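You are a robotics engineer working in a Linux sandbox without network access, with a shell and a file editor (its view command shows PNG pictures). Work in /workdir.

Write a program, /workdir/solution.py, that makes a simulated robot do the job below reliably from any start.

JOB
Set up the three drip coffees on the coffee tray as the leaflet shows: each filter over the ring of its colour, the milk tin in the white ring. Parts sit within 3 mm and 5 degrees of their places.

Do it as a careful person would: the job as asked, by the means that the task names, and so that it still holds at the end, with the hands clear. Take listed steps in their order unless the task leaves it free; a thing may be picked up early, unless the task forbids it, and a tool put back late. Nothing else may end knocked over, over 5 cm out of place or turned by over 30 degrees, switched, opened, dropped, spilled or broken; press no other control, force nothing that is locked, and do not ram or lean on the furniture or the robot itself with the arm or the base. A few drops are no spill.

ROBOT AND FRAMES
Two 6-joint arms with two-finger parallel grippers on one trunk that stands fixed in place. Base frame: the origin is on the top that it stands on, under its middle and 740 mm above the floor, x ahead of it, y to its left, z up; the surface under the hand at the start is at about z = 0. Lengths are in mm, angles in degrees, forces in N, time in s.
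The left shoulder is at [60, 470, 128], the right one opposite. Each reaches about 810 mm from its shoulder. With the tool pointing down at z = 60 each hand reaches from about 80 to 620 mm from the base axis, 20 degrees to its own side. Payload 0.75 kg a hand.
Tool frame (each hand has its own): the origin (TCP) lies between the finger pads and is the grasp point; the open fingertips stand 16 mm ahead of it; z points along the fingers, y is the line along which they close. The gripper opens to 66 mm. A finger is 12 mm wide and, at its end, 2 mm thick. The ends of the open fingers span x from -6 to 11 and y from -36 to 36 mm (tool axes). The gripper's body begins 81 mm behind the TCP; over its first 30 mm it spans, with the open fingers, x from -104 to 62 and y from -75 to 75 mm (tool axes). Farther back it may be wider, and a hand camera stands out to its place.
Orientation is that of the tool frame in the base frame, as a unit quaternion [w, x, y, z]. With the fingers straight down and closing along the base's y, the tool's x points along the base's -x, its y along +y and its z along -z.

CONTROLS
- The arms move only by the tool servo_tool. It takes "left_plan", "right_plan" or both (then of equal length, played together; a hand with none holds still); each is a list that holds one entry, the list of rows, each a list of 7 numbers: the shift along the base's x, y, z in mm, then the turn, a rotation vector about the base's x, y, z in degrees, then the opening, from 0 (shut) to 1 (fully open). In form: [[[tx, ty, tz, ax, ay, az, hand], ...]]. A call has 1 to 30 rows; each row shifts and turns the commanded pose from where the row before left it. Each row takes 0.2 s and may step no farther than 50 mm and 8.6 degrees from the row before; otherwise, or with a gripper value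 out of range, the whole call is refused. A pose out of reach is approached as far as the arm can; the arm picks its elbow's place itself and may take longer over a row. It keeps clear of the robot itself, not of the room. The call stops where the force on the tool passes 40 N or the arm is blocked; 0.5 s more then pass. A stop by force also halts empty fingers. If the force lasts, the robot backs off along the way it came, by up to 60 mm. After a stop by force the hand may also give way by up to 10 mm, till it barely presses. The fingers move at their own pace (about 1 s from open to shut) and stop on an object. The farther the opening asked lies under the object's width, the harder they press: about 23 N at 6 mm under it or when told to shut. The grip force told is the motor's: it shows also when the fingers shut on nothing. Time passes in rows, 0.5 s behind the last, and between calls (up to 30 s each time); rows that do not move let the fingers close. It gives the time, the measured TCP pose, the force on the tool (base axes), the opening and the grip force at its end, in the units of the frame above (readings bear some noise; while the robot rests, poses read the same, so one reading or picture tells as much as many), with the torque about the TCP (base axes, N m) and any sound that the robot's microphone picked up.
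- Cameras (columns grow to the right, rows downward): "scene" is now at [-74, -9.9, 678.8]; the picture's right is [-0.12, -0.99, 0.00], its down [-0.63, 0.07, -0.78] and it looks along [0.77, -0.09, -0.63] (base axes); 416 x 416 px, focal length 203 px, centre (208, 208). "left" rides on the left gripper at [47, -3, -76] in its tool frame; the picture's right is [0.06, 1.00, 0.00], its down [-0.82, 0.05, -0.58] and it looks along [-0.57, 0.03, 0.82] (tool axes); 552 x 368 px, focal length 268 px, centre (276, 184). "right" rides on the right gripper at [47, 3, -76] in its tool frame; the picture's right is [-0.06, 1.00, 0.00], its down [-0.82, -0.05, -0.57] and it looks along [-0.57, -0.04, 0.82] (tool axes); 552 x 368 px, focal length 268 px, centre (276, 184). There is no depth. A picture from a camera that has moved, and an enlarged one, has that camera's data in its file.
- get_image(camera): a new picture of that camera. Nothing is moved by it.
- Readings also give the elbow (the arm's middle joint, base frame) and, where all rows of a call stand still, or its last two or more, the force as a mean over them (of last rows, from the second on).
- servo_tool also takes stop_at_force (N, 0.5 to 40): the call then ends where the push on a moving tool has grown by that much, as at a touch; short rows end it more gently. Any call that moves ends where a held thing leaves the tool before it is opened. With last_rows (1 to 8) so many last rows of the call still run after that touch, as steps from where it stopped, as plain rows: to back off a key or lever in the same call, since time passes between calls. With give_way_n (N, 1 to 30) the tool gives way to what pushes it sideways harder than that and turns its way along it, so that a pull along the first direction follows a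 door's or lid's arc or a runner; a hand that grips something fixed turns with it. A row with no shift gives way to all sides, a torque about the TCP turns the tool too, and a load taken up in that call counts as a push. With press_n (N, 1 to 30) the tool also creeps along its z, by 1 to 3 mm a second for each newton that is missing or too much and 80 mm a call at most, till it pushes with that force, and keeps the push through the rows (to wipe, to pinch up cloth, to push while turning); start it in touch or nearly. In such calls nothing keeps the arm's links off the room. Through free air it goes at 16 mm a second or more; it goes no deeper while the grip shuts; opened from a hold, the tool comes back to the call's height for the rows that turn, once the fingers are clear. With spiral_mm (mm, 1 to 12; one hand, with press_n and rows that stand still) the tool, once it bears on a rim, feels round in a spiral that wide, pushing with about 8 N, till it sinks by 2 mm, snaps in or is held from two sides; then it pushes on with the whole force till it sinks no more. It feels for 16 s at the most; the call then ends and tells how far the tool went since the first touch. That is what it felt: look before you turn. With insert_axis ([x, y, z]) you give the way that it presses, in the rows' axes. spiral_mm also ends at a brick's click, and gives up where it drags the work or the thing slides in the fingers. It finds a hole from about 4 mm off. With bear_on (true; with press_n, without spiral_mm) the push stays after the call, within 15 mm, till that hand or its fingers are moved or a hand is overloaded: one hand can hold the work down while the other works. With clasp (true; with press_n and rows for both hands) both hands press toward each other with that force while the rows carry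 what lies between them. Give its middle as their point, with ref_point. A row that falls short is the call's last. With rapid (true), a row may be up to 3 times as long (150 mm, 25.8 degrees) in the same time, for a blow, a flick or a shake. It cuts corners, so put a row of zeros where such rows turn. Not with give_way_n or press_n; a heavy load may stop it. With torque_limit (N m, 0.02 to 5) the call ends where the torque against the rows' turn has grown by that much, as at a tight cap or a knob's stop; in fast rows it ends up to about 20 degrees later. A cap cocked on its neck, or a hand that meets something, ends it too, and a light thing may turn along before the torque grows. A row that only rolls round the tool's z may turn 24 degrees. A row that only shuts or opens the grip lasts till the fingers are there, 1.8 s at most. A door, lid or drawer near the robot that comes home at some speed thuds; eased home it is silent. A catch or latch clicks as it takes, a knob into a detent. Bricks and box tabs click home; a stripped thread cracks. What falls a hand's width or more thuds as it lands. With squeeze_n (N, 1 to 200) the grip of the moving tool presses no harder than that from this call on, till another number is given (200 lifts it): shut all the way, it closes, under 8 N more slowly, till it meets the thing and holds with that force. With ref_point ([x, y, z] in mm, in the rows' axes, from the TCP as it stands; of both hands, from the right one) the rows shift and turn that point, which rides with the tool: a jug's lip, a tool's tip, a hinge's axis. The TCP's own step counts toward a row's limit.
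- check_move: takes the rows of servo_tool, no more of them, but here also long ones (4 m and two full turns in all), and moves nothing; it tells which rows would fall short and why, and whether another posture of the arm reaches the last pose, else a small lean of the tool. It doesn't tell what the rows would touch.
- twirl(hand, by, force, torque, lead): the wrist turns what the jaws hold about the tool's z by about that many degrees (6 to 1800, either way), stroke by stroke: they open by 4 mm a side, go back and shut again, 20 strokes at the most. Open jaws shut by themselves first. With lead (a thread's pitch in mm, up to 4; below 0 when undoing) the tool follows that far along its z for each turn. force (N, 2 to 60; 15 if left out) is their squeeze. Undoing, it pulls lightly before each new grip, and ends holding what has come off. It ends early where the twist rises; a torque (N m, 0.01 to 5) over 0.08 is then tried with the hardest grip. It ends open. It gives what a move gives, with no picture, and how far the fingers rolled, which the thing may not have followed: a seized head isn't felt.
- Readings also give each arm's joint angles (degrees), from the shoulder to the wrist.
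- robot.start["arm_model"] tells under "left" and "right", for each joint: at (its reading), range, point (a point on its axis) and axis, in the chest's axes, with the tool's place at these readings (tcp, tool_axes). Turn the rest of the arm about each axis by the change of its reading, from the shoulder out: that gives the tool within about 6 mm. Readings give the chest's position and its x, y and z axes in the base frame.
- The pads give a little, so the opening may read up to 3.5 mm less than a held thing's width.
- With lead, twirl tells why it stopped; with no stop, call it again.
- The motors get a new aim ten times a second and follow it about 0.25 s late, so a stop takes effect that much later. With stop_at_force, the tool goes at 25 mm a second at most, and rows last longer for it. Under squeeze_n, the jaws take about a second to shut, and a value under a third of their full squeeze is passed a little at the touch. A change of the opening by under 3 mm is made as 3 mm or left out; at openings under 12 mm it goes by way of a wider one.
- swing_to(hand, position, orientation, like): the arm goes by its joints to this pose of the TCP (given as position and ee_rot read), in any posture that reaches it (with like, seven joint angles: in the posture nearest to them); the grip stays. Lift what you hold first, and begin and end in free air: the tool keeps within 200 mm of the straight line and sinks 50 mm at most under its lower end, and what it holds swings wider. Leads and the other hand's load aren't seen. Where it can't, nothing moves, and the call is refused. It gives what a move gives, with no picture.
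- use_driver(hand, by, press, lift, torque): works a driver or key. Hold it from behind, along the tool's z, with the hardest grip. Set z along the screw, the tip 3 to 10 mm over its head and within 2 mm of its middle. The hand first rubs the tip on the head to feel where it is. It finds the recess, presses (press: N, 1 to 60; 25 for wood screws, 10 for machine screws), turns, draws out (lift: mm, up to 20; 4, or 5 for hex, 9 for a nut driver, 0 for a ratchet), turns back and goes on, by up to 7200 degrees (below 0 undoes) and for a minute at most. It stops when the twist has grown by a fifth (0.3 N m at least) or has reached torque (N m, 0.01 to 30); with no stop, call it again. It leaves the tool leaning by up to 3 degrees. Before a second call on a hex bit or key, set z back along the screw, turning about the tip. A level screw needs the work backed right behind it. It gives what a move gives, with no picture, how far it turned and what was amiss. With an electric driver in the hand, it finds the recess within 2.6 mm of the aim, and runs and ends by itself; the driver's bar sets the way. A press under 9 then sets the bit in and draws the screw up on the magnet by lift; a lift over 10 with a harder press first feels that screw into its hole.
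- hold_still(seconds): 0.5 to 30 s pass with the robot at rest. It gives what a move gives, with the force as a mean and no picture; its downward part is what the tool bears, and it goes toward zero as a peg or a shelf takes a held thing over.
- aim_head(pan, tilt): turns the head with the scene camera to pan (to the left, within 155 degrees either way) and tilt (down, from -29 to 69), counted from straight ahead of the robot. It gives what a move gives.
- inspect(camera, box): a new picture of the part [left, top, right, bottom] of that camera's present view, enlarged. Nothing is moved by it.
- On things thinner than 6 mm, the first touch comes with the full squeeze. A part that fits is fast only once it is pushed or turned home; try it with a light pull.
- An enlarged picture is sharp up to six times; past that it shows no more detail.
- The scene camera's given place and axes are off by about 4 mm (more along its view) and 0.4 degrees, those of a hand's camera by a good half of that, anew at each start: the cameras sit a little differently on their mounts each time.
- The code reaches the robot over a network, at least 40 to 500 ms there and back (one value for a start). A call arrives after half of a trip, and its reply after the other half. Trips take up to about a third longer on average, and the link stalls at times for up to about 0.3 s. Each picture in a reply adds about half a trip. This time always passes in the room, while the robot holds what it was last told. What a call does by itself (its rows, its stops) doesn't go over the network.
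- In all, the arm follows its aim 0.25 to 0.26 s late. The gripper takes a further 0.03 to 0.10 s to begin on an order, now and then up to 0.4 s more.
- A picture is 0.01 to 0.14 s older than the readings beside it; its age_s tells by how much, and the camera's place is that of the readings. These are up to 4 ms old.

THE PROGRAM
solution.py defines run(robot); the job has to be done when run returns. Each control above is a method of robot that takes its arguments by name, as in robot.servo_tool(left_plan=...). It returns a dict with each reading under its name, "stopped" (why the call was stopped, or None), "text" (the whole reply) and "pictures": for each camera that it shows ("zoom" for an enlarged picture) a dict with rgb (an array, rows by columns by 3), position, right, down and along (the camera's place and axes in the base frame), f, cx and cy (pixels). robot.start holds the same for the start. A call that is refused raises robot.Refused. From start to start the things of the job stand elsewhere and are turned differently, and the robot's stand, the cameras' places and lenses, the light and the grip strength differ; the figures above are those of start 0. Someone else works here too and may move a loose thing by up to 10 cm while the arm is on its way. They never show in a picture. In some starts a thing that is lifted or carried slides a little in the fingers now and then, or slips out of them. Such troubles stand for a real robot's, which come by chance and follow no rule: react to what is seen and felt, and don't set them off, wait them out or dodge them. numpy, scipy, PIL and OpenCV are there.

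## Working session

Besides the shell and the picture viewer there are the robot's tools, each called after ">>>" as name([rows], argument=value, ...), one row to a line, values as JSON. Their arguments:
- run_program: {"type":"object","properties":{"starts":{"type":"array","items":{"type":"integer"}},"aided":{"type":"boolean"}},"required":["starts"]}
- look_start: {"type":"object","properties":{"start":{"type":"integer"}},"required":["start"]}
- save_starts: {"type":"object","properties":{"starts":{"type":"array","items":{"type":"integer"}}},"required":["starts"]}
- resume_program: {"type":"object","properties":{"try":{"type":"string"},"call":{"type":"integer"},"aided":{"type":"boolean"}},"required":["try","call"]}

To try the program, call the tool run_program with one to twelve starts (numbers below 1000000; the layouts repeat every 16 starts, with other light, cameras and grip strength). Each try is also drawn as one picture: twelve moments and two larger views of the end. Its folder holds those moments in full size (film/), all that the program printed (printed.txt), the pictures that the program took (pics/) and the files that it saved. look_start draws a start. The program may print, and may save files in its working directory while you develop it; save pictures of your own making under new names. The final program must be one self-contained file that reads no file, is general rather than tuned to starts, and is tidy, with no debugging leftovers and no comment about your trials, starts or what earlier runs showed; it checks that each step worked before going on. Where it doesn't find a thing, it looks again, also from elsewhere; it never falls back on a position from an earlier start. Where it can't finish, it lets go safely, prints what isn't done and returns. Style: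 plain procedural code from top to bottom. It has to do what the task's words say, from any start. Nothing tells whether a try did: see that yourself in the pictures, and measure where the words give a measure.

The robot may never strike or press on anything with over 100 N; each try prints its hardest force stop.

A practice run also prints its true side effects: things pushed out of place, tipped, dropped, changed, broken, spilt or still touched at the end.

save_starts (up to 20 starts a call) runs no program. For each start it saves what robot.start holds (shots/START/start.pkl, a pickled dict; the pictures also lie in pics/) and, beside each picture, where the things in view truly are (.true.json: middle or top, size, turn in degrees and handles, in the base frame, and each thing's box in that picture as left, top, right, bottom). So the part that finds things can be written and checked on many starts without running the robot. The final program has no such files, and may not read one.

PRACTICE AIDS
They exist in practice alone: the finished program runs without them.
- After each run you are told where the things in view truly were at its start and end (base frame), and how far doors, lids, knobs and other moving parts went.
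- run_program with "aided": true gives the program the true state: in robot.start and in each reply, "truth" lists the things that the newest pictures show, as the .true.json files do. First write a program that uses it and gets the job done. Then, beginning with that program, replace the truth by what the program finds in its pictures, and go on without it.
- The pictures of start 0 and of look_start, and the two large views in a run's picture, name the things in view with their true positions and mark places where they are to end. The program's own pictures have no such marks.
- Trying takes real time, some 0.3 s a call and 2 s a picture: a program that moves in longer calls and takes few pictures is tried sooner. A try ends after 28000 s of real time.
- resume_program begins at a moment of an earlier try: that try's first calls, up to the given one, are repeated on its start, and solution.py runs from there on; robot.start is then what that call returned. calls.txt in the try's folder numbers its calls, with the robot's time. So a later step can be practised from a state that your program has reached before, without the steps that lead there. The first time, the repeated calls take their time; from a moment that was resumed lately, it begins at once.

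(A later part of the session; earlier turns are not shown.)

>>> run_program(starts=[173,174,175,176,177,178,179,180,181,182,183,184])

```text
start 173: the program ran to its end; ended at 942 s after 579 calls; force stops 0; side effects: none; picture: runs/033_start173/film.png
truly, at the start (base frame, mm): coffee tray middle [482.0, -70.0, 21.0], turned 90.0 degrees; small drip glass middle [390.0, -495.0, 44.0], turned 121.0 degrees; red drip plate middle [502.0, -327.0, 17.0], turned 90.0 degrees; red filter chamber middle [397.0, 89.0, 39.0], turned 180.0 degrees; coffee press disc middle [502.0, -229.0, 24.0], turned 90.0 degrees; red filter lid middle [672.0, 108.0, 20.0], turned 158.0 degrees; small drip glass middle [412.0, -371.0, 48.0], turned 163.0 degrees; gold drip plate middle [668.0, -38.0, 15.0], turned -159.0 degrees; gold filter chamber middle [371.0, -247.0, 39.0], turned 26.0 degrees; coffee press disc middle [609.0, -352.0, 24.0], turned -178.0 degrees; gold filter lid middle [647.0, -442.0, 23.0], turned 26.0 degrees; small drip glass middle [606.0, 282.0, 48.0], turned 122.0 degrees; teal drip plate middle [671.0, -205.0, 14.0], turned -174.0 degrees; teal filter chamber middle [491.0, -482.0, 37.0], turned 172.0 degrees; coffee press disc middle [558.0, 178.0, 24.0], turned -38.0 degrees; teal filter lid middle [415.0, 198.0, 23.0], turned -179.0 degrees
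truly, at the end (base frame, mm): coffee tray middle [482.0, -70.0, 21.0], turned 90.0 degrees; red drip plate middle [430.0, -122.0, 105.0], turned 116.0 degrees; red filter chamber middle [431.0, -123.0, 135.0], turned -90.0 degrees; red filter lid middle [430.0, -122.0, 175.0], turned 131.0 degrees; small drip glass middle [430.0, -122.0, 62.0], turned -170.0 degrees; gold drip plate middle [431.0, -18.0, 105.0], turned -161.0 degrees; gold filter chamber middle [431.0, -19.0, 135.0], turned 91.0 degrees; gold filter lid middle [431.0, -19.0, 175.0], turned 75.0 degrees; small drip glass middle [429.0, -17.0, 62.0], turned 88.0 degrees; teal drip plate middle [534.0, -123.0, 105.0], turned -161.0 degrees; teal filter chamber middle [535.0, -122.0, 135.0], turned -90.0 degrees; teal filter lid middle [533.0, -122.0, 175.0], turned 160.0 degrees; orange t-shirt middle [313.0, 458.0, 32.0], its own corners (two of the hem, then the upper outer ends) [[317.0, 379.0, 1.0], [309.0, 451.0, 1.0], [411.0, 507.0, 1.0], [236.0, 403.0, 1.0]], the middle of its top edge [336.0, 542.0, 5.0], 20% lying open
The three coffees and the tin are set up.

start 174: the program ran to its end; ended at 1000 s after 575 calls; force stops 0; side effects: none; picture: runs/033_start174/film.png
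truly, at the start (base frame, mm): coffee tray middle [487.0, -26.0, 21.0], turned 89.0 degrees; small drip glass middle [357.0, -396.0, 48.0], turned -137.0 degrees; red drip plate middle [503.0, -284.0, 17.0], turned 89.0 degrees; red filter chamber middle [405.0, 134.0, 39.0], turned 179.0 degrees; coffee press disc middle [677.0, -88.0, 22.0], turned -30.0 degrees; red filter lid middle [655.0, 41.0, 23.0], turned 22.0 degrees; small drip glass middle [408.0, -281.0, 48.0], turned 15.0 degrees; gold drip plate middle [510.0, 132.0, 17.0], turned 89.0 degrees; gold filter chamber middle [400.0, -184.0, 39.0], turned 179.0 degrees; coffee press disc middle [644.0, -333.0, 24.0], turned -139.0 degrees; gold filter lid middle [633.0, -427.0, 23.0], turned 44.0 degrees; small drip glass middle [372.0, 244.0, 48.0], turned -173.0 degrees; teal drip plate middle [610.0, -187.0, 17.0], turned 89.0 degrees; teal filter chamber middle [512.0, -450.0, 31.0], turned -45.0 degrees; coffee press disc middle [609.0, 307.0, 24.0], turned 172.0 degrees; teal filter lid middle [511.0, 230.0, 23.0], turned 89.0 degrees
truly, at the end (base frame, mm): coffee tray middle [487.0, -26.0, 21.0], turned 89.0 degrees; small drip glass middle [435.0, -78.0, 62.0], turned -104.0 degrees; red drip plate middle [435.0, -78.0, 105.0], turned 112.0 degrees; red filter chamber middle [435.0, -77.0, 135.0], turned 89.0 degrees; red filter lid middle [435.0, -77.0, 175.0], turned -14.0 degrees; small drip glass middle [539.0, -80.0, 62.0], turned 25.0 degrees; gold drip plate middle [436.0, 26.0, 105.0], turned 76.0 degrees; gold filter chamber middle [436.0, 26.0, 135.0], turned -90.0 degrees; gold filter lid middle [436.0, 27.0, 175.0], turned 93.0 degrees; small drip glass middle [437.0, 26.0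, 62.0], turned 173.0 degrees; teal drip plate middle [538.0, -79.0, 105.0], turned 102.0 degrees; teal filter chamber middle [538.0, -78.0, 135.0], turned -92.0 degrees; teal filter lid middle [539.0, -79.0, 175.0], turned 53.0 degrees; orange t-shirt middle [313.0, 508.0, 32.0], its own corners (two of the hem, then the upper outer ends) [[317.0, 429.0, 1.0], [309.0, 501.0, 1.0], [411.0, 557.0, 1.0], [236.0, 453.0, 1.0]], the middle of its top edge [336.0, 592.0, 5.0], 20% lying open
The three coffees and the tin are set up.

start 175: the program ran to its end; ended at 957 s after 961 calls; force stops 0; side effects: ph glass0 is still touched; picture: runs/033_start175/film.png
truly, at the start (base frame, mm): coffee tray middle [481.0, -18.0, 21.0], turned 90.0 degrees; small drip glass middle [377.0, -395.0, 48.0], turned 125.0 degrees; red drip plate middle [501.0, -275.0, 17.0], turned 90.0 degrees; red filter chamber middle [396.0, 141.0, 39.0], turned 180.0 degrees; coffee press disc middle [501.0, -177.0, 24.0], turned 90.0 degrees; red filter lid middle [672.0, 63.0, 20.0], turned -162.0 degrees; small drip glass middle [396.0, -275.0, 48.0], turned 90.0 degrees; gold drip plate middle [501.0, 141.0, 17.0], turned 90.0 degrees; gold filter chamber middle [396.0, -177.0, 39.0], turned 180.0 degrees; coffee press disc middle [606.0, -275.0, 24.0], turned 90.0 degrees; small drip glass middle [437.0, 237.0, 48.0], turned -126.0 degrees; teal drip plate middle [606.0, -177.0, 17.0], turned 90.0 degrees; teal filter chamber middle [500.0, -373.0, 39.0], turned 180.0 degrees; coffee press disc middle [644.0, 234.0, 24.0], turned 87.0 degrees; teal filter lid middle [587.0, 361.0, 23.0], turned -114.0 degrees; small milk tin middle [323.0, 325.0, 31.0],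 turned 170.0 degrees
truly, at the end (base frame, mm): coffee tray middle [481.0, -18.0, 21.0], turned 90.0 degrees; small drip glass middle [213.0, -437.0, 27.0], turned 55.0 degrees; red drip plate middle [501.0, -275.0, 17.0], turned 90.0 degrees; red filter chamber middle [396.0, 141.0, 39.0], turned 180.0 degrees; coffee press disc middle [501.0, -177.0, 24.0], turned 90.0 degrees; red filter lid middle [672.0, 63.0, 20.0], turned -162.0 degrees; small drip glass middle [395.0, -275.0, 48.0], turned 90.0 degrees; gold drip plate middle [501.0, 141.0, 17.0], turned 90.0 degrees; gold filter chamber middle [396.0, -177.0, 39.0], turned 180.0 degrees; coffee press disc middle [606.0, -275.0, 24.0], turned 90.0 degrees; gold filter lid middle [621.0, -355.0, 23.0], turned 147.0 degrees; small drip glass middle [437.0, 237.0, 48.0], turned -126.0 degrees; teal drip plate middle [606.0, -177.0, 17.0], turned 90.0 degrees; teal filter chamber middle [500.0, -373.0, 39.0], turned 180.0 degrees; coffee press disc middle [644.0, 234.0, 24.0], turned 87.0 degrees; teal filter lid middle [587.0, 361.0, 23.0], turned -114.0 degrees
The glass: it slipped out.
The glass: the fingers didn't get round it.
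The glass: the fingers didn't get round it.
The glass: the fingers didn't get round it.
The glass: the fingers didn't get round it.
The glass: the fingers didn't get round it.
The glass: the fingers didn't get round it.
The glass: the fingers didn't get round it.
The glass: the fingers didn't get round it.
The glass: the fingers didn't get round it.
The glass: the fingers didn't get round it.
The glass: the fingers didn't get round it.
The glass: the fingers didn't get round it.
The glass: the fingers didn't get round it.
Not done: there is no glass at the teal ring; there is no glass at the gold ring; there is no glass at the red ring; there is no plate at the teal ring; there is no plate at the gold ring; there is no plate at the red ring; there is no chamber at the teal ring; there is no chamber at the gold ring; there is no chamber at the red ring; there is no disc at the teal ring; there is no disc at the gold ring; there is no disc at the red ring; there is no lid at the teal ring; there is no lid at the gold ring; there is no lid at the red ring.

start 176: the program ran to its end; ended at 932 s after 617 calls; force stops 0; side effects: none; picture: runs/033_start176/film.png
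truly, at the start (base frame, mm): coffee tray middle [482.0, -20.0, 21.0], turned 90.0 degrees; small drip glass middle [408.0, -449.0, 44.0], turned -159.0 degrees; red drip plate middle [502.0, -277.0, 17.0], turned 90.0 degrees; red filter chamber middle [397.0, 139.0, 39.0], turned 180.0 degrees; coffee press disc middle [653.0, -69.0, 24.0], turned -146.0 degrees; red filter lid middle [590.0, 188.0, 23.0], turned 76.0 degrees; small drip glass middle [375.0, -281.0, 48.0], turned 84.0 degrees; gold drip plate middle [502.0, 139.0, 17.0], turned 90.0 degrees; gold filter chamber middle [397.0, -179.0, 39.0], turned 180.0 degrees; coffee press disc middle [607.0, -277.0, 24.0], turned 90.0 degrees; gold filter lid middle [649.0, -352.0, 23.0], turned 163.0 degrees; small drip glass middle [489.0, 252.0, 48.0], turned -20.0 degrees; teal drip plate middle [607.0, -179.0, 17.0], turned 90.0 degrees; teal filter chamber middle [494.0, -417.0, 39.0], turned 95.0 degrees; coffee press disc middle [682.0, 233.0, 20.0], turned -5.0 degrees; teal filter lid middle [588.0, 324.0, 23.0], turned 67.0 degrees
truly, at the end (base frame, mm): coffee tray middle [482.0, -20.0, 21.0], turned 90.0 degrees; small drip glass middle [534.0, -73.0, 62.0], turned -124.0 degrees; red drip plate middle [428.0, -74.0, 105.0], turned 109.0 degrees; red filter chamber middle [428.0, -74.0, 135.0], turned 89.0 degrees; red filter lid middle [428.0, -74.0, 175.0], turned 48.0 degrees; small drip glass middle [429.0, -73.0, 62.0], turned 100.0 degrees; gold drip plate middle [430.0, 31.0, 105.0], turned 68.0 degrees; gold filter chamber middle [430.0, 32.0, 135.0], turned -91.0 degrees; gold filter lid middle [430.0, 32.0, 175.0], turned -154.0 degrees; small drip glass middle [430.0, 32.0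, 62.0], turned -42.0 degrees; teal drip plate middle [534.0, -72.0, 105.0], turned 102.0 degrees; teal filter chamber middle [533.0, -72.0, 135.0], turned 90.0 degrees; teal filter lid middle [533.0, -72.0, 175.0], turned 6.0 degrees; orange t-shirt middle [313.0, 508.0, 32.0], its own corners (two of the hem, then the upper outer ends) [[317.0, 429.0, 1.0], [309.0, 501.0, 1.0], [411.0, 557.0, 1.0], [236.0, 453.0, 1.0]], the middle of its top edge [336.0, 592.0, 5.0], 20% lying open
The three coffees and the tin are set up.

start 177: the program ran to its end; ended at 916 s after 587 calls; force stops 0; side effects: none; picture: runs/033_start177/film.png
truly, at the start (base frame, mm): coffee tray middle [482.0, -120.0, 21.0], turned 90.0 degrees; small drip glass middle [407.0, -514.0, 48.0], turned -143.0 degrees; red drip plate middle [505.0, -387.0, 17.0], turned -174.0 degrees; red filter chamber middle [397.0, 39.0, 39.0], turned 180.0 degrees; coffee press disc middle [532.0, -284.0, 24.0], turned -9.0 degrees; red filter lid middle [669.0, -38.0, 21.0], turned 145.0 degrees; small drip glass middle [355.0, -391.0, 48.0], turned -126.0 degrees; gold drip plate middle [502.0, 39.0, 17.0], turned 90.0 degrees; gold filter chamber middle [401.0, -299.0, 39.0], turned -6.0 degrees; coffee press disc middle [628.0, -412.0, 24.0], turned -177.0 degrees; gold filter lid middle [613.0, -547.0, 15.0], turned 148.0 degrees; small drip glass middle [604.0, 231.0, 48.0], turned -70.0 degrees; teal drip plate middle [667.0, -211.0, 15.0], turned 45.0 degrees; teal filter chamber middle [502.0, -475.0, 39.0], turned 180.0 degrees; coffee press disc middle [319.0, 170.0, 20.0], turned 58.0 degrees; teal filter lid middle [593.0, 135.0, 23.0], turned 179.0 degrees
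truly, at the end (base frame, mm): coffee tray middle [482.0, -120.0, 21.0], turned 90.0 degrees; red drip plate middle [429.0, -172.0, 105.0], turned 166.0 degrees; red filter chamber middle [429.0, -172.0, 135.0], turned 90.0 degrees; coffee press disc middle [535.0, -173.0, 142.0], turned 2.0 degrees; red filter lid middle [429.0, -172.0, 175.0], turned 117.0 degrees; small drip glass middle [430.0, -172.0, 62.0], turned -102.0 degrees; gold drip plate middle [430.0, -68.0, 105.0], turned 70.0 degrees; gold filter chamber middle [431.0, -68.0, 135.0], turned 91.0 degrees; coffee press disc middle [429.0, -171.0, 142.0], turned -143.0 degrees; gold filter lid middle [430.0, -68.0, 175.0], turned -157.0 degrees; small drip glass middle [430.0, -68.0, 62.0], turned -87.0 degrees; teal drip plate middle [534.0, -172.0, 105.0], turned 52.0 degrees; teal filter chamber middle [534.0, -172.0, 135.0], turned -90.0 degrees; coffee press disc middle [431.0, -70.0, 142.0], turned 89.0 degrees; teal filter lid middle [533.0, -173.0, 175.0], turned 126.0 degrees; small milk tin middle [535.0, -69.0, 48.0], turned -104.0 degrees
The glass: it isn't where it was.
The three coffees and the tin are set up.

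start 178: the program ran to its end; ended at 909 s after 689 calls; force stops 0; side effects: none; picture: runs/033_start178/film.png
truly, at the start (base frame, mm): coffee tray middle [482.0, -20.0, 21.0], turned 90.0 degrees; small drip glass middle [376.0, -445.0, 40.0], turned 10.0 degrees; red drip plate middle [502.0, -277.0, 17.0], turned 90.0 degrees; red filter chamber middle [391.0, 130.0, 39.0], turned 2.0 degrees; coffee press disc middle [483.0, -183.0, 24.0], turned 155.0 degrees; red filter lid middle [670.0, -22.0, 21.0], turned 14.0 degrees; small drip glass middle [390.0, -322.0, 48.0], turned 105.0 degrees; gold drip plate middle [502.0, 139.0, 17.0], turned 90.0 degrees; gold filter chamber middle [397.0, -179.0, 39.0], turned 180.0 degrees; coffee press disc middle [617.0, -308.0, 24.0], turned -168.0 degrees; small drip glass middle [364.0, 251.0, 48.0], turned -65.0 degrees; teal drip plate middle [635.0, -201.0, 17.0], turned 119.0 degrees; teal filter chamber middle [513.0, -440.0, 35.0], turned 72.0 degrees; coffee press disc middle [578.0, 293.0, 24.0], turned -59.0 degrees; teal filter lid middle [502.0, 237.0, 23.0], turned 90.0 degrees; small milk tin middle [677.0, 253.0, 31.0], turned -128.0 degrees
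truly, at the end (base frame, mm): coffee tray middle [482.0, -20.0, 21.0], turned 90.0 degrees; small drip glass middle [534.0, -72.0, 62.0], turned 47.0 degrees; red drip plate middle [429.0, -72.0, 105.0], turned 114.0 degrees; red filter chamber middle [430.0, -71.0, 135.0], turned -90.0 degrees; coffee press disc middle [534.0, -72.0, 142.0], turned 164.0 degrees; red filter lid middle [429.0, -71.0, 175.0], turned 36.0 degrees; small drip glass middle [430.0, -72.0, 62.0], turned 126.0 degrees; gold drip plate middle [429.0, 33.0, 105.0], turned 70.0 degrees; gold filter chamber middle [430.0, 32.0, 135.0], turned -90.0 degrees; gold filter lid middle [430.0, 31.0, 175.0], turned -30.0 degrees; small drip glass middle [430.0, 33.0, 62.0], turned -79.0 degrees; teal drip plate middle [533.0, -72.0, 105.0], turned 134.0 degrees; teal filter chamber middle [534.0, -72.0, 135.0], turned 90.0 degrees; coffee press disc middle [429.0, 33.0, 142.0], turned -90.0 degrees; teal filter lid middle [535.0, -72.0, 175.0], turned 1.0 degrees; small milk tin middle [535.0, 31.0, 48.0], turned -152.0 degrees
The red chamber: it slipped out.
The disc: it slipped out.
The three coffees and the tin are set up.

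start 179: the program ran to its end; ended at 963 s after 593 calls; force stops 0; side effects: none; picture: runs/033_start179/film.png
truly, at the start (base frame, mm): coffee tray middle [482.0, -20.0, 21.0], turned 90.0 degrees; small drip glass middle [458.0, -447.0, 40.0], turned -160.0 degrees; red drip plate middle [462.0, -307.0, 17.0], turned 85.0 degrees; red filter chamber middle [628.0, 148.0, 39.0], turned 130.0 degrees; coffee press disc middle [552.0, -188.0, 24.0], turned -23.0 degrees; red filter lid middle [649.0, 21.0, 23.0], turned -75.0 degrees; small drip glass middle [369.0, -280.0, 48.0], turned -101.0 degrees; gold drip plate middle [502.0, 139.0, 17.0], turned 90.0 degrees; gold filter chamber middle [397.0, -179.0, 39.0], turned 180.0 degrees; coffee press disc middle [594.0, -275.0, 24.0], turned 144.0 degrees; gold filter lid middle [639.0, -429.0, 20.0], turned 115.0 degrees; small drip glass middle [403.0, 211.0, 48.0], turned 3.0 degrees; teal drip plate middle [644.0, -110.0, 17.0], turned 95.0 degrees; teal filter chamber middle [533.0, -436.0, 36.0], turned -94.0 degrees; coffee press disc middle [646.0, 304.0, 24.0], turned -59.0 degrees; teal filter lid middle [502.0, 237.0, 23.0], turned 90.0 degrees
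truly, at the end (base frame, mm): coffee tray middle [482.0, -20.0, 21.0], turned 90.0 degrees; small drip glass middle [534.0, -72.0, 62.0], turned -123.0 degrees; red drip plate middle [430.0, -72.0, 105.0], turned 109.0 degrees; red filter chamber middle [430.0, -72.0, 135.0], turned 88.0 degrees; coffee press disc middle [533.0, -73.0, 142.0], turned -13.0 degrees; red filter lid middle [430.0, -72.0, 175.0], turned -61.0 degrees; small drip glass middle [430.0, -72.0, 62.0], turned -85.0 degrees; gold drip plate middle [430.0, 32.0, 105.0], turned 76.0 degrees; gold filter chamber middle [429.0, 33.0, 135.0], turned -90.0 degrees; gold filter lid middle [430.0, 32.0, 175.0], turned 162.0 degrees; small drip glass middle [430.0, 32.0, 62.0], turned -10.0 degrees; teal drip plate middle [534.0, -73.0, 105.0], turned 68.0 degrees; teal filter chamber middle [534.0, -73.0, 135.0], turned -89.0 degrees; coffee press disc middle [429.0, 31.0, 142.0], turned -93.0 degrees; teal filter lid middle [534.0, -72.0, 175.0], turned 43.0 degrees; small milk tin middle [534.0, 31.0, 48.0], turned 50.0 degrees
The teal lid: it isn't where it was.
The three coffees and the tin are set up.

start 180: the program ran to its end; ended at 1026 s after 636 calls; force stops 0; side effects: none; picture: runs/033_start180/film.png
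truly, at the start (base frame, mm): coffee tray middle [482.0, -70.0, 21.0], turned 90.0 degrees; small drip glass middle [403.0, -458.0, 48.0], turned 119.0 degrees; red drip plate middle [502.0, -327.0, 17.0], turned 90.0 degrees; red filter chamber middle [397.0, 89.0, 39.0], turned 180.0 degrees; coffee press disc middle [486.0, -236.0, 24.0], turned -82.0 degrees; red filter lid middle [658.0, 106.0, 23.0], turned -149.0 degrees; small drip glass middle [361.0, -358.0, 48.0], turned 120.0 degrees; gold drip plate middle [502.0, 89.0, 17.0], turned 90.0 degrees; gold filter chamber middle [397.0, -229.0, 39.0], turned 180.0 degrees; coffee press disc middle [607.0, -327.0, 24.0], turned 90.0 degrees; small drip glass middle [346.0, 192.0, 48.0], turned 60.0 degrees; teal drip plate middle [667.0, -202.0, 15.0], turned -26.0 degrees; teal filter chamber middle [518.0, -483.0, 36.0], turned -115.0 degrees; coffee press disc middle [672.0, 222.0, 22.0], turned 165.0 degrees; teal filter lid middle [502.0, 187.0, 23.0], turned 90.0 degrees; small milk tin middle [371.0, 305.0, 34.0], turned -22.0 degrees
truly, at the end (base frame, mm): coffee tray middle [482.0, -70.0, 21.0], turned 90.0 degrees; small drip glass middle [535.0, -123.0, 62.0], turned 157.0 degrees; red drip plate middle [430.0, -122.0, 105.0], turned 111.0 degrees; red filter chamber middle [431.0, -123.0, 135.0], turned -90.0 degrees; red filter lid middle [431.0, -124.0, 175.0], turned -176.0 degrees; small drip glass middle [429.0, -122.0, 62.0], turned 143.0 degrees; gold drip plate middle [430.0, -18.0, 105.0], turned 78.0 degrees; gold filter chamber middle [430.0, -17.0, 135.0], turned -90.0 degrees; gold filter lid middle [430.0, -17.0, 175.0], turned 43.0 degrees; small drip glass middle [429.0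, -18.0, 62.0], turned 51.0 degrees; teal drip plate middle [534.0, -122.0, 105.0], turned -12.0 degrees; teal filter chamber middle [535.0, -122.0, 135.0], turned -90.0 degrees; teal filter lid middle [535.0, -123.0, 175.0], turned 56.0 degrees; orange t-shirt middle [313.0, 458.0, 32.0], its own corners (two of the hem, then the upper outer ends) [[317.0, 379.0, 1.0], [309.0, 451.0, 1.0], [411.0, 507.0, 1.0], [236.0, 403.0, 1.0]], the middle of its top edge [336.0, 542.0, 5.0], 20% lying open
The red plate: it isn't where it was.
The three coffees and the tin are set up.

start 181: the program ran to its end; ended at 869 s after 555 calls; force stops 0; side effects: none; picture: runs/033_start181/film.png
truly, at the start (base frame, mm): coffee tray middle [482.0, -20.0, 21.0], turned 90.0 degrees; small drip glass middle [371.0, -386.0, 48.0], turned 62.0 degrees; red drip plate middle [502.0, -277.0, 17.0], turned 90.0 degrees; red filter chamber middle [397.0, 139.0, 39.0], turned 180.0 degrees; coffee press disc middle [502.0, -179.0, 24.0], turned 90.0 degrees; red filter lid middle [655.0, 161.0, 23.0], turned 114.0 degrees; small drip glass middle [371.0, -280.0, 48.0], turned 4.0 degrees; gold drip plate middle [502.0, 139.0, 17.0], turned 90.0 degrees; gold filter chamber middle [397.0, -179.0, 39.0], turned 180.0 degrees; coffee press disc middle [624.0, -311.0, 24.0], turned 175.0 degrees; gold filter lid middle [647.0, -417.0, 23.0], turned 73.0 degrees; small drip glass middle [566.0, 358.0, 48.0], turned -13.0 degrees; teal drip plate middle [649.0, -184.0, 17.0], turned 102.0 degrees; teal filter chamber middle [506.0, -405.0, 39.0], turned 134.0 degrees; coffee press disc middle [633.0, 266.0, 24.0], turned -179.0 degrees; teal filter lid middle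 [323.0, 267.0, 19.0], turned 16.0 degrees
truly, at the end (base frame, mm): coffee tray middle [482.0, -20.0, 21.0], turned 90.0 degrees; small drip glass middle [535.0, -71.0, 62.0], turned 87.0 degrees; red drip plate middle [431.0, -73.0, 105.0], turned 114.0 degrees; red filter chamber middle [430.0, -73.0, 135.0], turned 90.0 degrees; red filter lid middle [430.0, -73.0, 175.0], turned 86.0 degrees; small drip glass middle [430.0, -73.0, 62.0], turned 19.0 degrees; gold drip plate middle [429.0, 32.0, 105.0], turned 69.0 degrees; gold filter chamber middle [430.0, 32.0, 135.0], turned -90.0 degrees; gold filter lid middle [430.0, 32.0, 175.0], turned 122.0 degrees; small drip glass middle [430.0, 32.0, 62.0], turned -51.0 degrees; teal drip plate middle [534.0, -72.0, 105.0], turned 117.0 degrees; teal filter chamber middle [535.0, -72.0, 135.0], turned 90.0 degrees; teal filter lid middle [534.0, -72.0, 175.0], turned 34.0 degrees; orange t-shirt middle [313.0, 508.0, 32.0], its own corners (two of the hem, then the upper outer ends) [[317.0, 429.0, 1.0], [309.0, 501.0, 1.0], [411.0, 557.0, 1.0], [236.0, 453.0, 1.0]], the middle of its top edge [336.0, 592.0, 5.0], 20% lying open
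The disc: it slipped out.
The three coffees and the tin are set up.

start 182: the program ran to its end; ended at 799 s after 526 calls; force stops 0; side effects: none; picture: runs/033_start182/film.png
truly, at the start (base frame, mm): coffee tray middle [482.0, -20.0, 21.0], turned 90.0 degrees; small drip glass middle [357.0, -402.0, 48.0], turned -60.0 degrees; red drip plate middle [502.0, -277.0, 17.0], turned 90.0 degrees; red filter chamber middle [388.0, 192.0, 39.0], turned -113.0 degrees; coffee press disc middle [502.0, -179.0, 24.0], turned 90.0 degrees; red filter lid middle [681.0, 73.0, 19.0], turned -167.0 degrees; small drip glass middle [372.0, -310.0, 48.0], turned 129.0 degrees; gold drip plate middle [502.0, 139.0, 17.0], turned 90.0 degrees; gold filter chamber middle [384.0, -219.0, 39.0], turned 7.0 degrees; coffee press disc middle [587.0, -275.0, 24.0], turned 157.0 degrees; gold filter lid middle [634.0, -376.0, 23.0], turned -135.0 degrees; small drip glass middle [607.0, 236.0, 48.0], turned -155.0 degrees; teal drip plate middle [649.0, -107.0, 17.0], turned -159.0 degrees; teal filter chamber middle [520.0, -403.0, 39.0], turned 69.0 degrees; coffee press disc middle [618.0, 334.0, 24.0], turned -36.0 degrees; teal filter lid middle [502.0, 237.0, 23.0], turned 90.0 degrees
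truly, at the end (base frame, mm): coffee tray middle [482.0, -20.0, 21.0], turned 90.0 degrees; red drip plate middle [431.0, -73.0, 105.0], turned 113.0 degrees; red filter chamber middle [430.0, -73.0, 135.0], turned -90.0 degrees; red filter lid middle [429.0, -73.0, 175.0], turned 169.0 degrees; small drip glass middle [430.0, -72.0, 62.0], turned 149.0 degrees; gold drip plate middle [430.0, 32.0, 105.0], turned 77.0 degrees; gold filter chamber middle [431.0, 32.0, 135.0], turned 90.0 degrees; gold filter lid middle [431.0, 32.0, 175.0], turned -92.0 degrees; small drip glass middle [430.0, 32.0, 62.0], turned 178.0 degrees; teal drip plate middle [534.0, -73.0, 105.0], turned 175.0 degrees; teal filter chamber middle [534.0, -73.0, 135.0], turned 90.0 degrees; teal filter lid middle [534.0, -73.0, 175.0], turned 14.0 degrees; orange t-shirt middle [313.0, 508.0, 32.0], its own corners (two of the hem, then the upper outer ends) [[317.0, 429.0, 1.0], [309.0, 501.0, 1.0], [411.0, 557.0, 1.0], [236.0, 453.0, 1.0]], the middle of its top edge [336.0, 592.0, 5.0], 20% lying open
The three coffees and the tin are set up.

start 183: the program ran to its end; ended at 1078 s after 591 calls; force stops 0; side effects: none; picture: runs/033_start183/film.png
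truly, at the start (base frame, mm): coffee tray middle [482.0, -20.0, 21.0], turned 90.0 degrees; small drip glass middle [365.0, -443.0, 44.0], turned -145.0 degrees; red drip plate middle [502.0, -277.0, 17.0], turned 90.0 degrees; red filter chamber middle [361.0, 181.0, 39.0], turned -73.0 degrees; coffee press disc middle [502.0, -179.0, 24.0], turned 90.0 degrees; red filter lid middle [638.0, 159.0, 23.0], turned 34.0 degrees; small drip glass middle [376.0, -279.0, 48.0], turned 177.0 degrees; gold drip plate middle [502.0, 139.0, 17.0], turned 90.0 degrees; gold filter chamber middle [382.0, -178.0, 39.0], turned -82.0 degrees; coffee press disc middle [592.0, -290.0, 24.0], turned -81.0 degrees; gold filter lid middle [618.0, -446.0, 15.0], turned -123.0 degrees; small drip glass middle [470.0, 240.0, 48.0], turned -75.0 degrees; teal drip plate middle [660.0, -137.0, 17.0], turned 149.0 degrees; teal filter chamber middle [506.0, -413.0, 39.0], turned -24.0 degrees; coffee press disc middle [684.0, 291.0, 20.0], turned -36.0 degrees; teal filter lid middle [551.0, 326.0, 23.0], turned 90.0 degrees
truly, at the end (base frame, mm): coffee tray middle [482.0, -20.0, 21.0], turned 90.0 degrees; small drip glass middle [534.0, -73.0, 62.0], turned -110.0 degrees; red drip plate middle [431.0, -73.0, 105.0], turned 113.0 degrees; red filter chamber middle [430.0, -73.0, 135.0], turned -90.0 degrees; red filter lid middle [429.0, -72.0, 175.0], turned 7.0 degrees; small drip glass middle [430.0, -72.0, 62.0], turned -167.0 degrees; gold drip plate middle [431.0, 32.0, 105.0], turned 76.0 degrees; gold filter chamber middle [430.0, 32.0, 135.0], turned -91.0 degrees; gold filter lid middle [430.0, 32.0, 175.0], turned -72.0 degrees; small drip glass middle [429.0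, 32.0, 62.0], turned -96.0 degrees; teal drip plate middle [534.0, -73.0, 105.0], turned 152.0 degrees; teal filter chamber middle [535.0, -72.0, 135.0], turned 90.0 degrees; teal filter lid middle [534.0, -72.0, 175.0], turned 61.0 degrees; orange t-shirt middle [313.0, 508.0, 32.0], its own corners (two of the hem, then the upper outer ends) [[317.0, 429.0, 1.0], [309.0, 501.0, 1.0], [411.0, 557.0, 1.0], [236.0, 453.0, 1.0]], the middle of its top edge [336.0, 592.0, 5.0], 20% lying open
The three coffees and the tin are set up.

start 184: the program ran to its end; ended at 957 s after 548 calls; force stops 0; side effects: none; picture: runs/033_start184/film.png
truly, at the start (base frame, mm): coffee tray middle [482.0, -20.0, 21.0], turned 90.0 degrees; small drip glass middle [380.0, -436.0, 45.0], turned -63.0 degrees; red drip plate middle [502.0, -277.0, 17.0], turned 90.0 degrees; red filter chamber middle [397.0, 139.0, 39.0], turned 180.0 degrees; coffee press disc middle [536.0, -166.0, 24.0], turned 173.0 degrees; red filter lid middle [661.0, -23.0, 23.0], turned 41.0 degrees; small drip glass middle [401.0, -321.0, 48.0], turned -81.0 degrees; gold drip plate middle [502.0, 139.0, 17.0], turned 90.0 degrees; gold filter chamber middle [397.0, -179.0, 39.0], turned 180.0 degrees; coffee press disc middle [607.0, -277.0, 24.0], turned 90.0 degrees; gold filter lid middle [617.0, -415.0, 23.0], turned 132.0 degrees; small drip glass middle [549.0, 373.0, 48.0], turned -161.0 degrees; teal drip plate middle [671.0, -159.0, 14.0], turned -152.0 degrees; teal filter chamber middle [492.0, -450.0, 31.0], turned -93.0 degrees; coffee press disc middle [655.0, 300.0, 24.0], turned 138.0 degrees; teal filter lid middle [502.0, 237.0, 23.0], turned 90.0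 degrees
truly, at the end (base frame, mm): coffee tray middle [482.0, -20.0, 21.0], turned 90.0 degrees; small drip glass middle [533.0, -73.0, 62.0], turned -32.0 degrees; red drip plate middle [430.0, -72.0, 105.0], turned 114.0 degrees; red filter chamber middle [429.0, -72.0, 135.0], turned 90.0 degrees; coffee press disc middle [534.0, -71.0, 142.0], turned 180.0 degrees; red filter lid middle [430.0, -72.0, 175.0], turned 22.0 degrees; small drip glass middle [430.0, -72.0, 62.0], turned -57.0 degrees; gold drip plate middle [431.0, 31.0, 105.0], turned 69.0 degrees; gold filter chamber middle [431.0, 31.0, 135.0], turned -89.0 degrees; gold filter lid middle [432.0, 31.0, 175.0], turned -180.0 degrees; small drip glass middle [431.0, 33.0, 62.0], turned 160.0 degrees; teal drip plate middle [534.0, -73.0, 105.0], turned -141.0 degrees; teal filter chamber middle [534.0, -73.0, 135.0], turned -92.0 degrees; coffee press disc middle [432.0, 31.0, 142.0], turned 104.0 degrees; teal filter lid middle [534.0, -73.0, 175.0], turned 67.0 degrees; small milk tin middle [534.0, 31.0, 48.0], turned -141.0 degrees
The three coffees and the tin are set up.
```

```bash
cd /workdir && ls runs/033_start175 runs/033_start175/film | head -40 && ls runs/033_start175/pics | wc -l && head -150 runs/033_start175/calls.txt | cut -c1-200 | tail -80
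```

```text
runs/033_start175:
calls.txt
film
film.png
pics
printed.txt
solution.py

runs/033_start175/film:
00_0s.png
01_48s.png
02_103s.png
03_132s.png
04_176s.png
05_293s.png
06_370s.png
07_530s.png
08_705s.png
09_803s.png
10_879s.png
11_957s.png
1508
71 159.2 s inspect
72 159.6 s inspect
73 160.0 s inspect
74 160.4 s inspect
75 160.8 s inspect
76 161.2 s inspect
77 161.6 s inspect
78 162.0 s inspect
79 162.4 s inspect
80 162.8 s inspect
81 163.3 s inspect
82 163.7 s inspect
83 164.1 s inspect
84 164.5 s inspect
85 164.9 s inspect
86 165.3 s inspect
87 165.7 s inspect
88 166.1 s inspect
89 166.5 s inspect
90 167.0 s inspect
91 167.4 s inspect
92 167.8 s inspect
93 168.2 s inspect
94 168.7 s inspect
95 169.1 s inspect
96 169.5 s inspect
97 169.8 s inspect
98 170.2 s inspect
99 170.6 s inspect
100 171.1 s inspect
101 171.5 s inspect
102 171.9 s inspect
103 172.3 s inspect
104 172.7 s inspect
105 173.1 s inspect
106 173.4 s inspect
107 173.9 s inspect
108 174.3 s inspect
109 174.7 s inspect
110 175.1 s inspect
111 175.5 s inspect
112 175.9 s inspect
113 176.3 s inspect
114 176.8 s inspect
115 177.1 s inspect
116 177.5 s inspect
117 177.9 s inspect
118 178.3 s inspect
119 178.8 s inspect
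120 179.3 s inspect
121 215.8 s servo_tool
122 217.2 s servo_tool
123 217.4 s get_image
124 219.8 s servo_tool
125 220.8 s servo_tool
126 221.8 s servo_tool
127 222.8 s servo_tool
128 223.8 s servo_tool
129 225.0 s servo_tool
130 227.6 s servo_tool
131 228.7 s swing_to
132 235.1 s servo_tool
133 236.5 s servo_tool
134 236.7 s get_image
135 237.2 s inspect
136 237.6 s inspect
137 238.0 s inspect
138 238.4 s inspect
139 238.8 s inspect
140 239.2 s inspect
141 239.6 s inspect
142 240.1 s inspect
143 240.4 s inspect
144 240.8 s inspect
145 241.2 s inspect
146 241.7 s inspect
147 242.1 s inspect
148 242.4 s inspect
149 242.8 s inspect
150 243.2 s inspect
```

View /workdir/runs/033_start175/film.png

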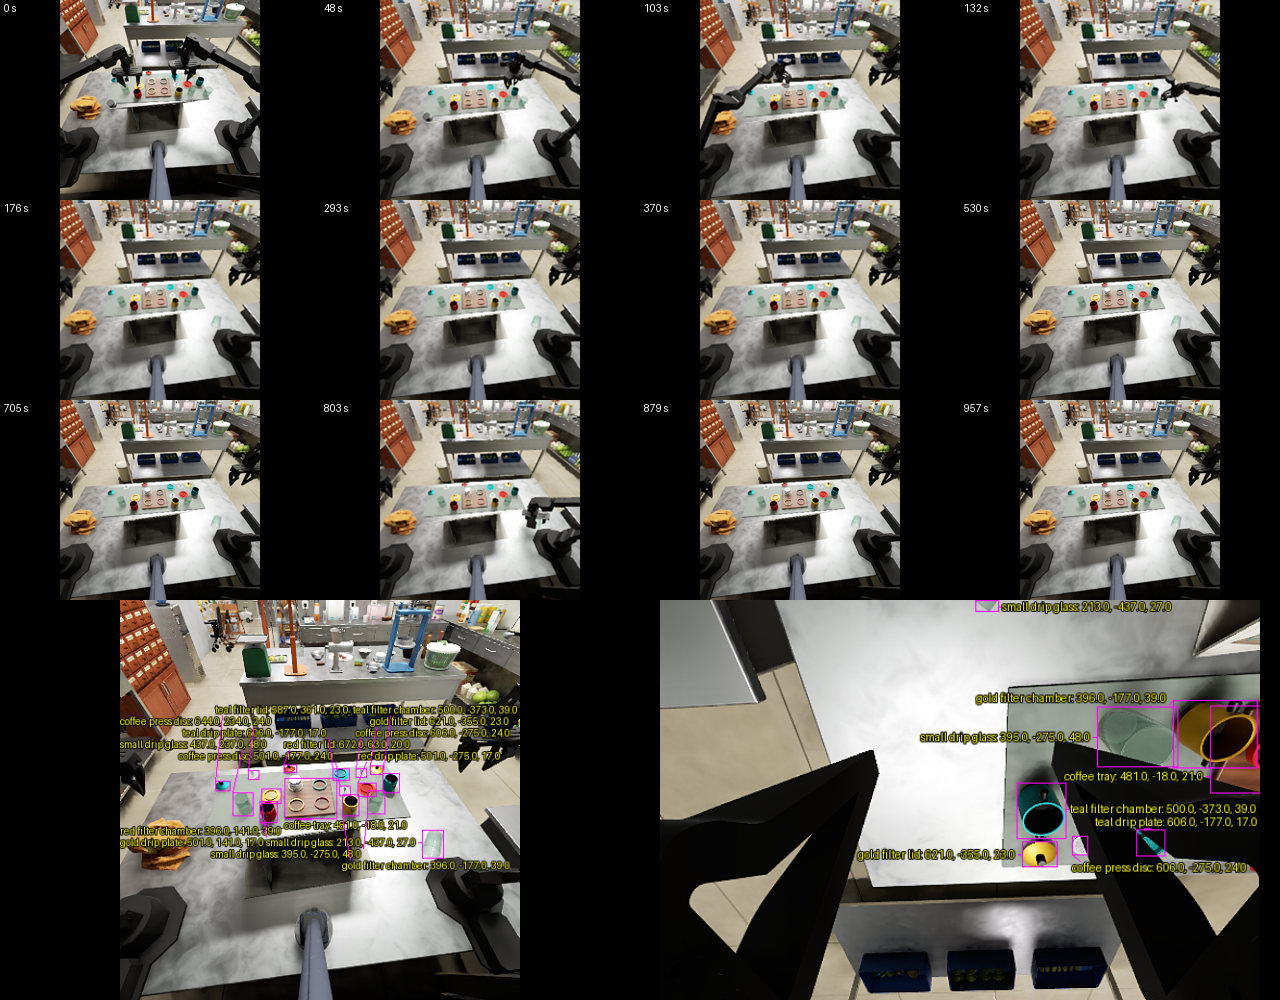

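```bash
cd /workdir && grep -v inspect runs/033_start175/calls.txt | cut -c1-100 | sed -n 30,140p | column -c 200; ls runs/033_start175/pics | grep -v zoom | grep png | head -80 | column -c 200
```

```text
bash: column: command not found
bash: column: command not found
```

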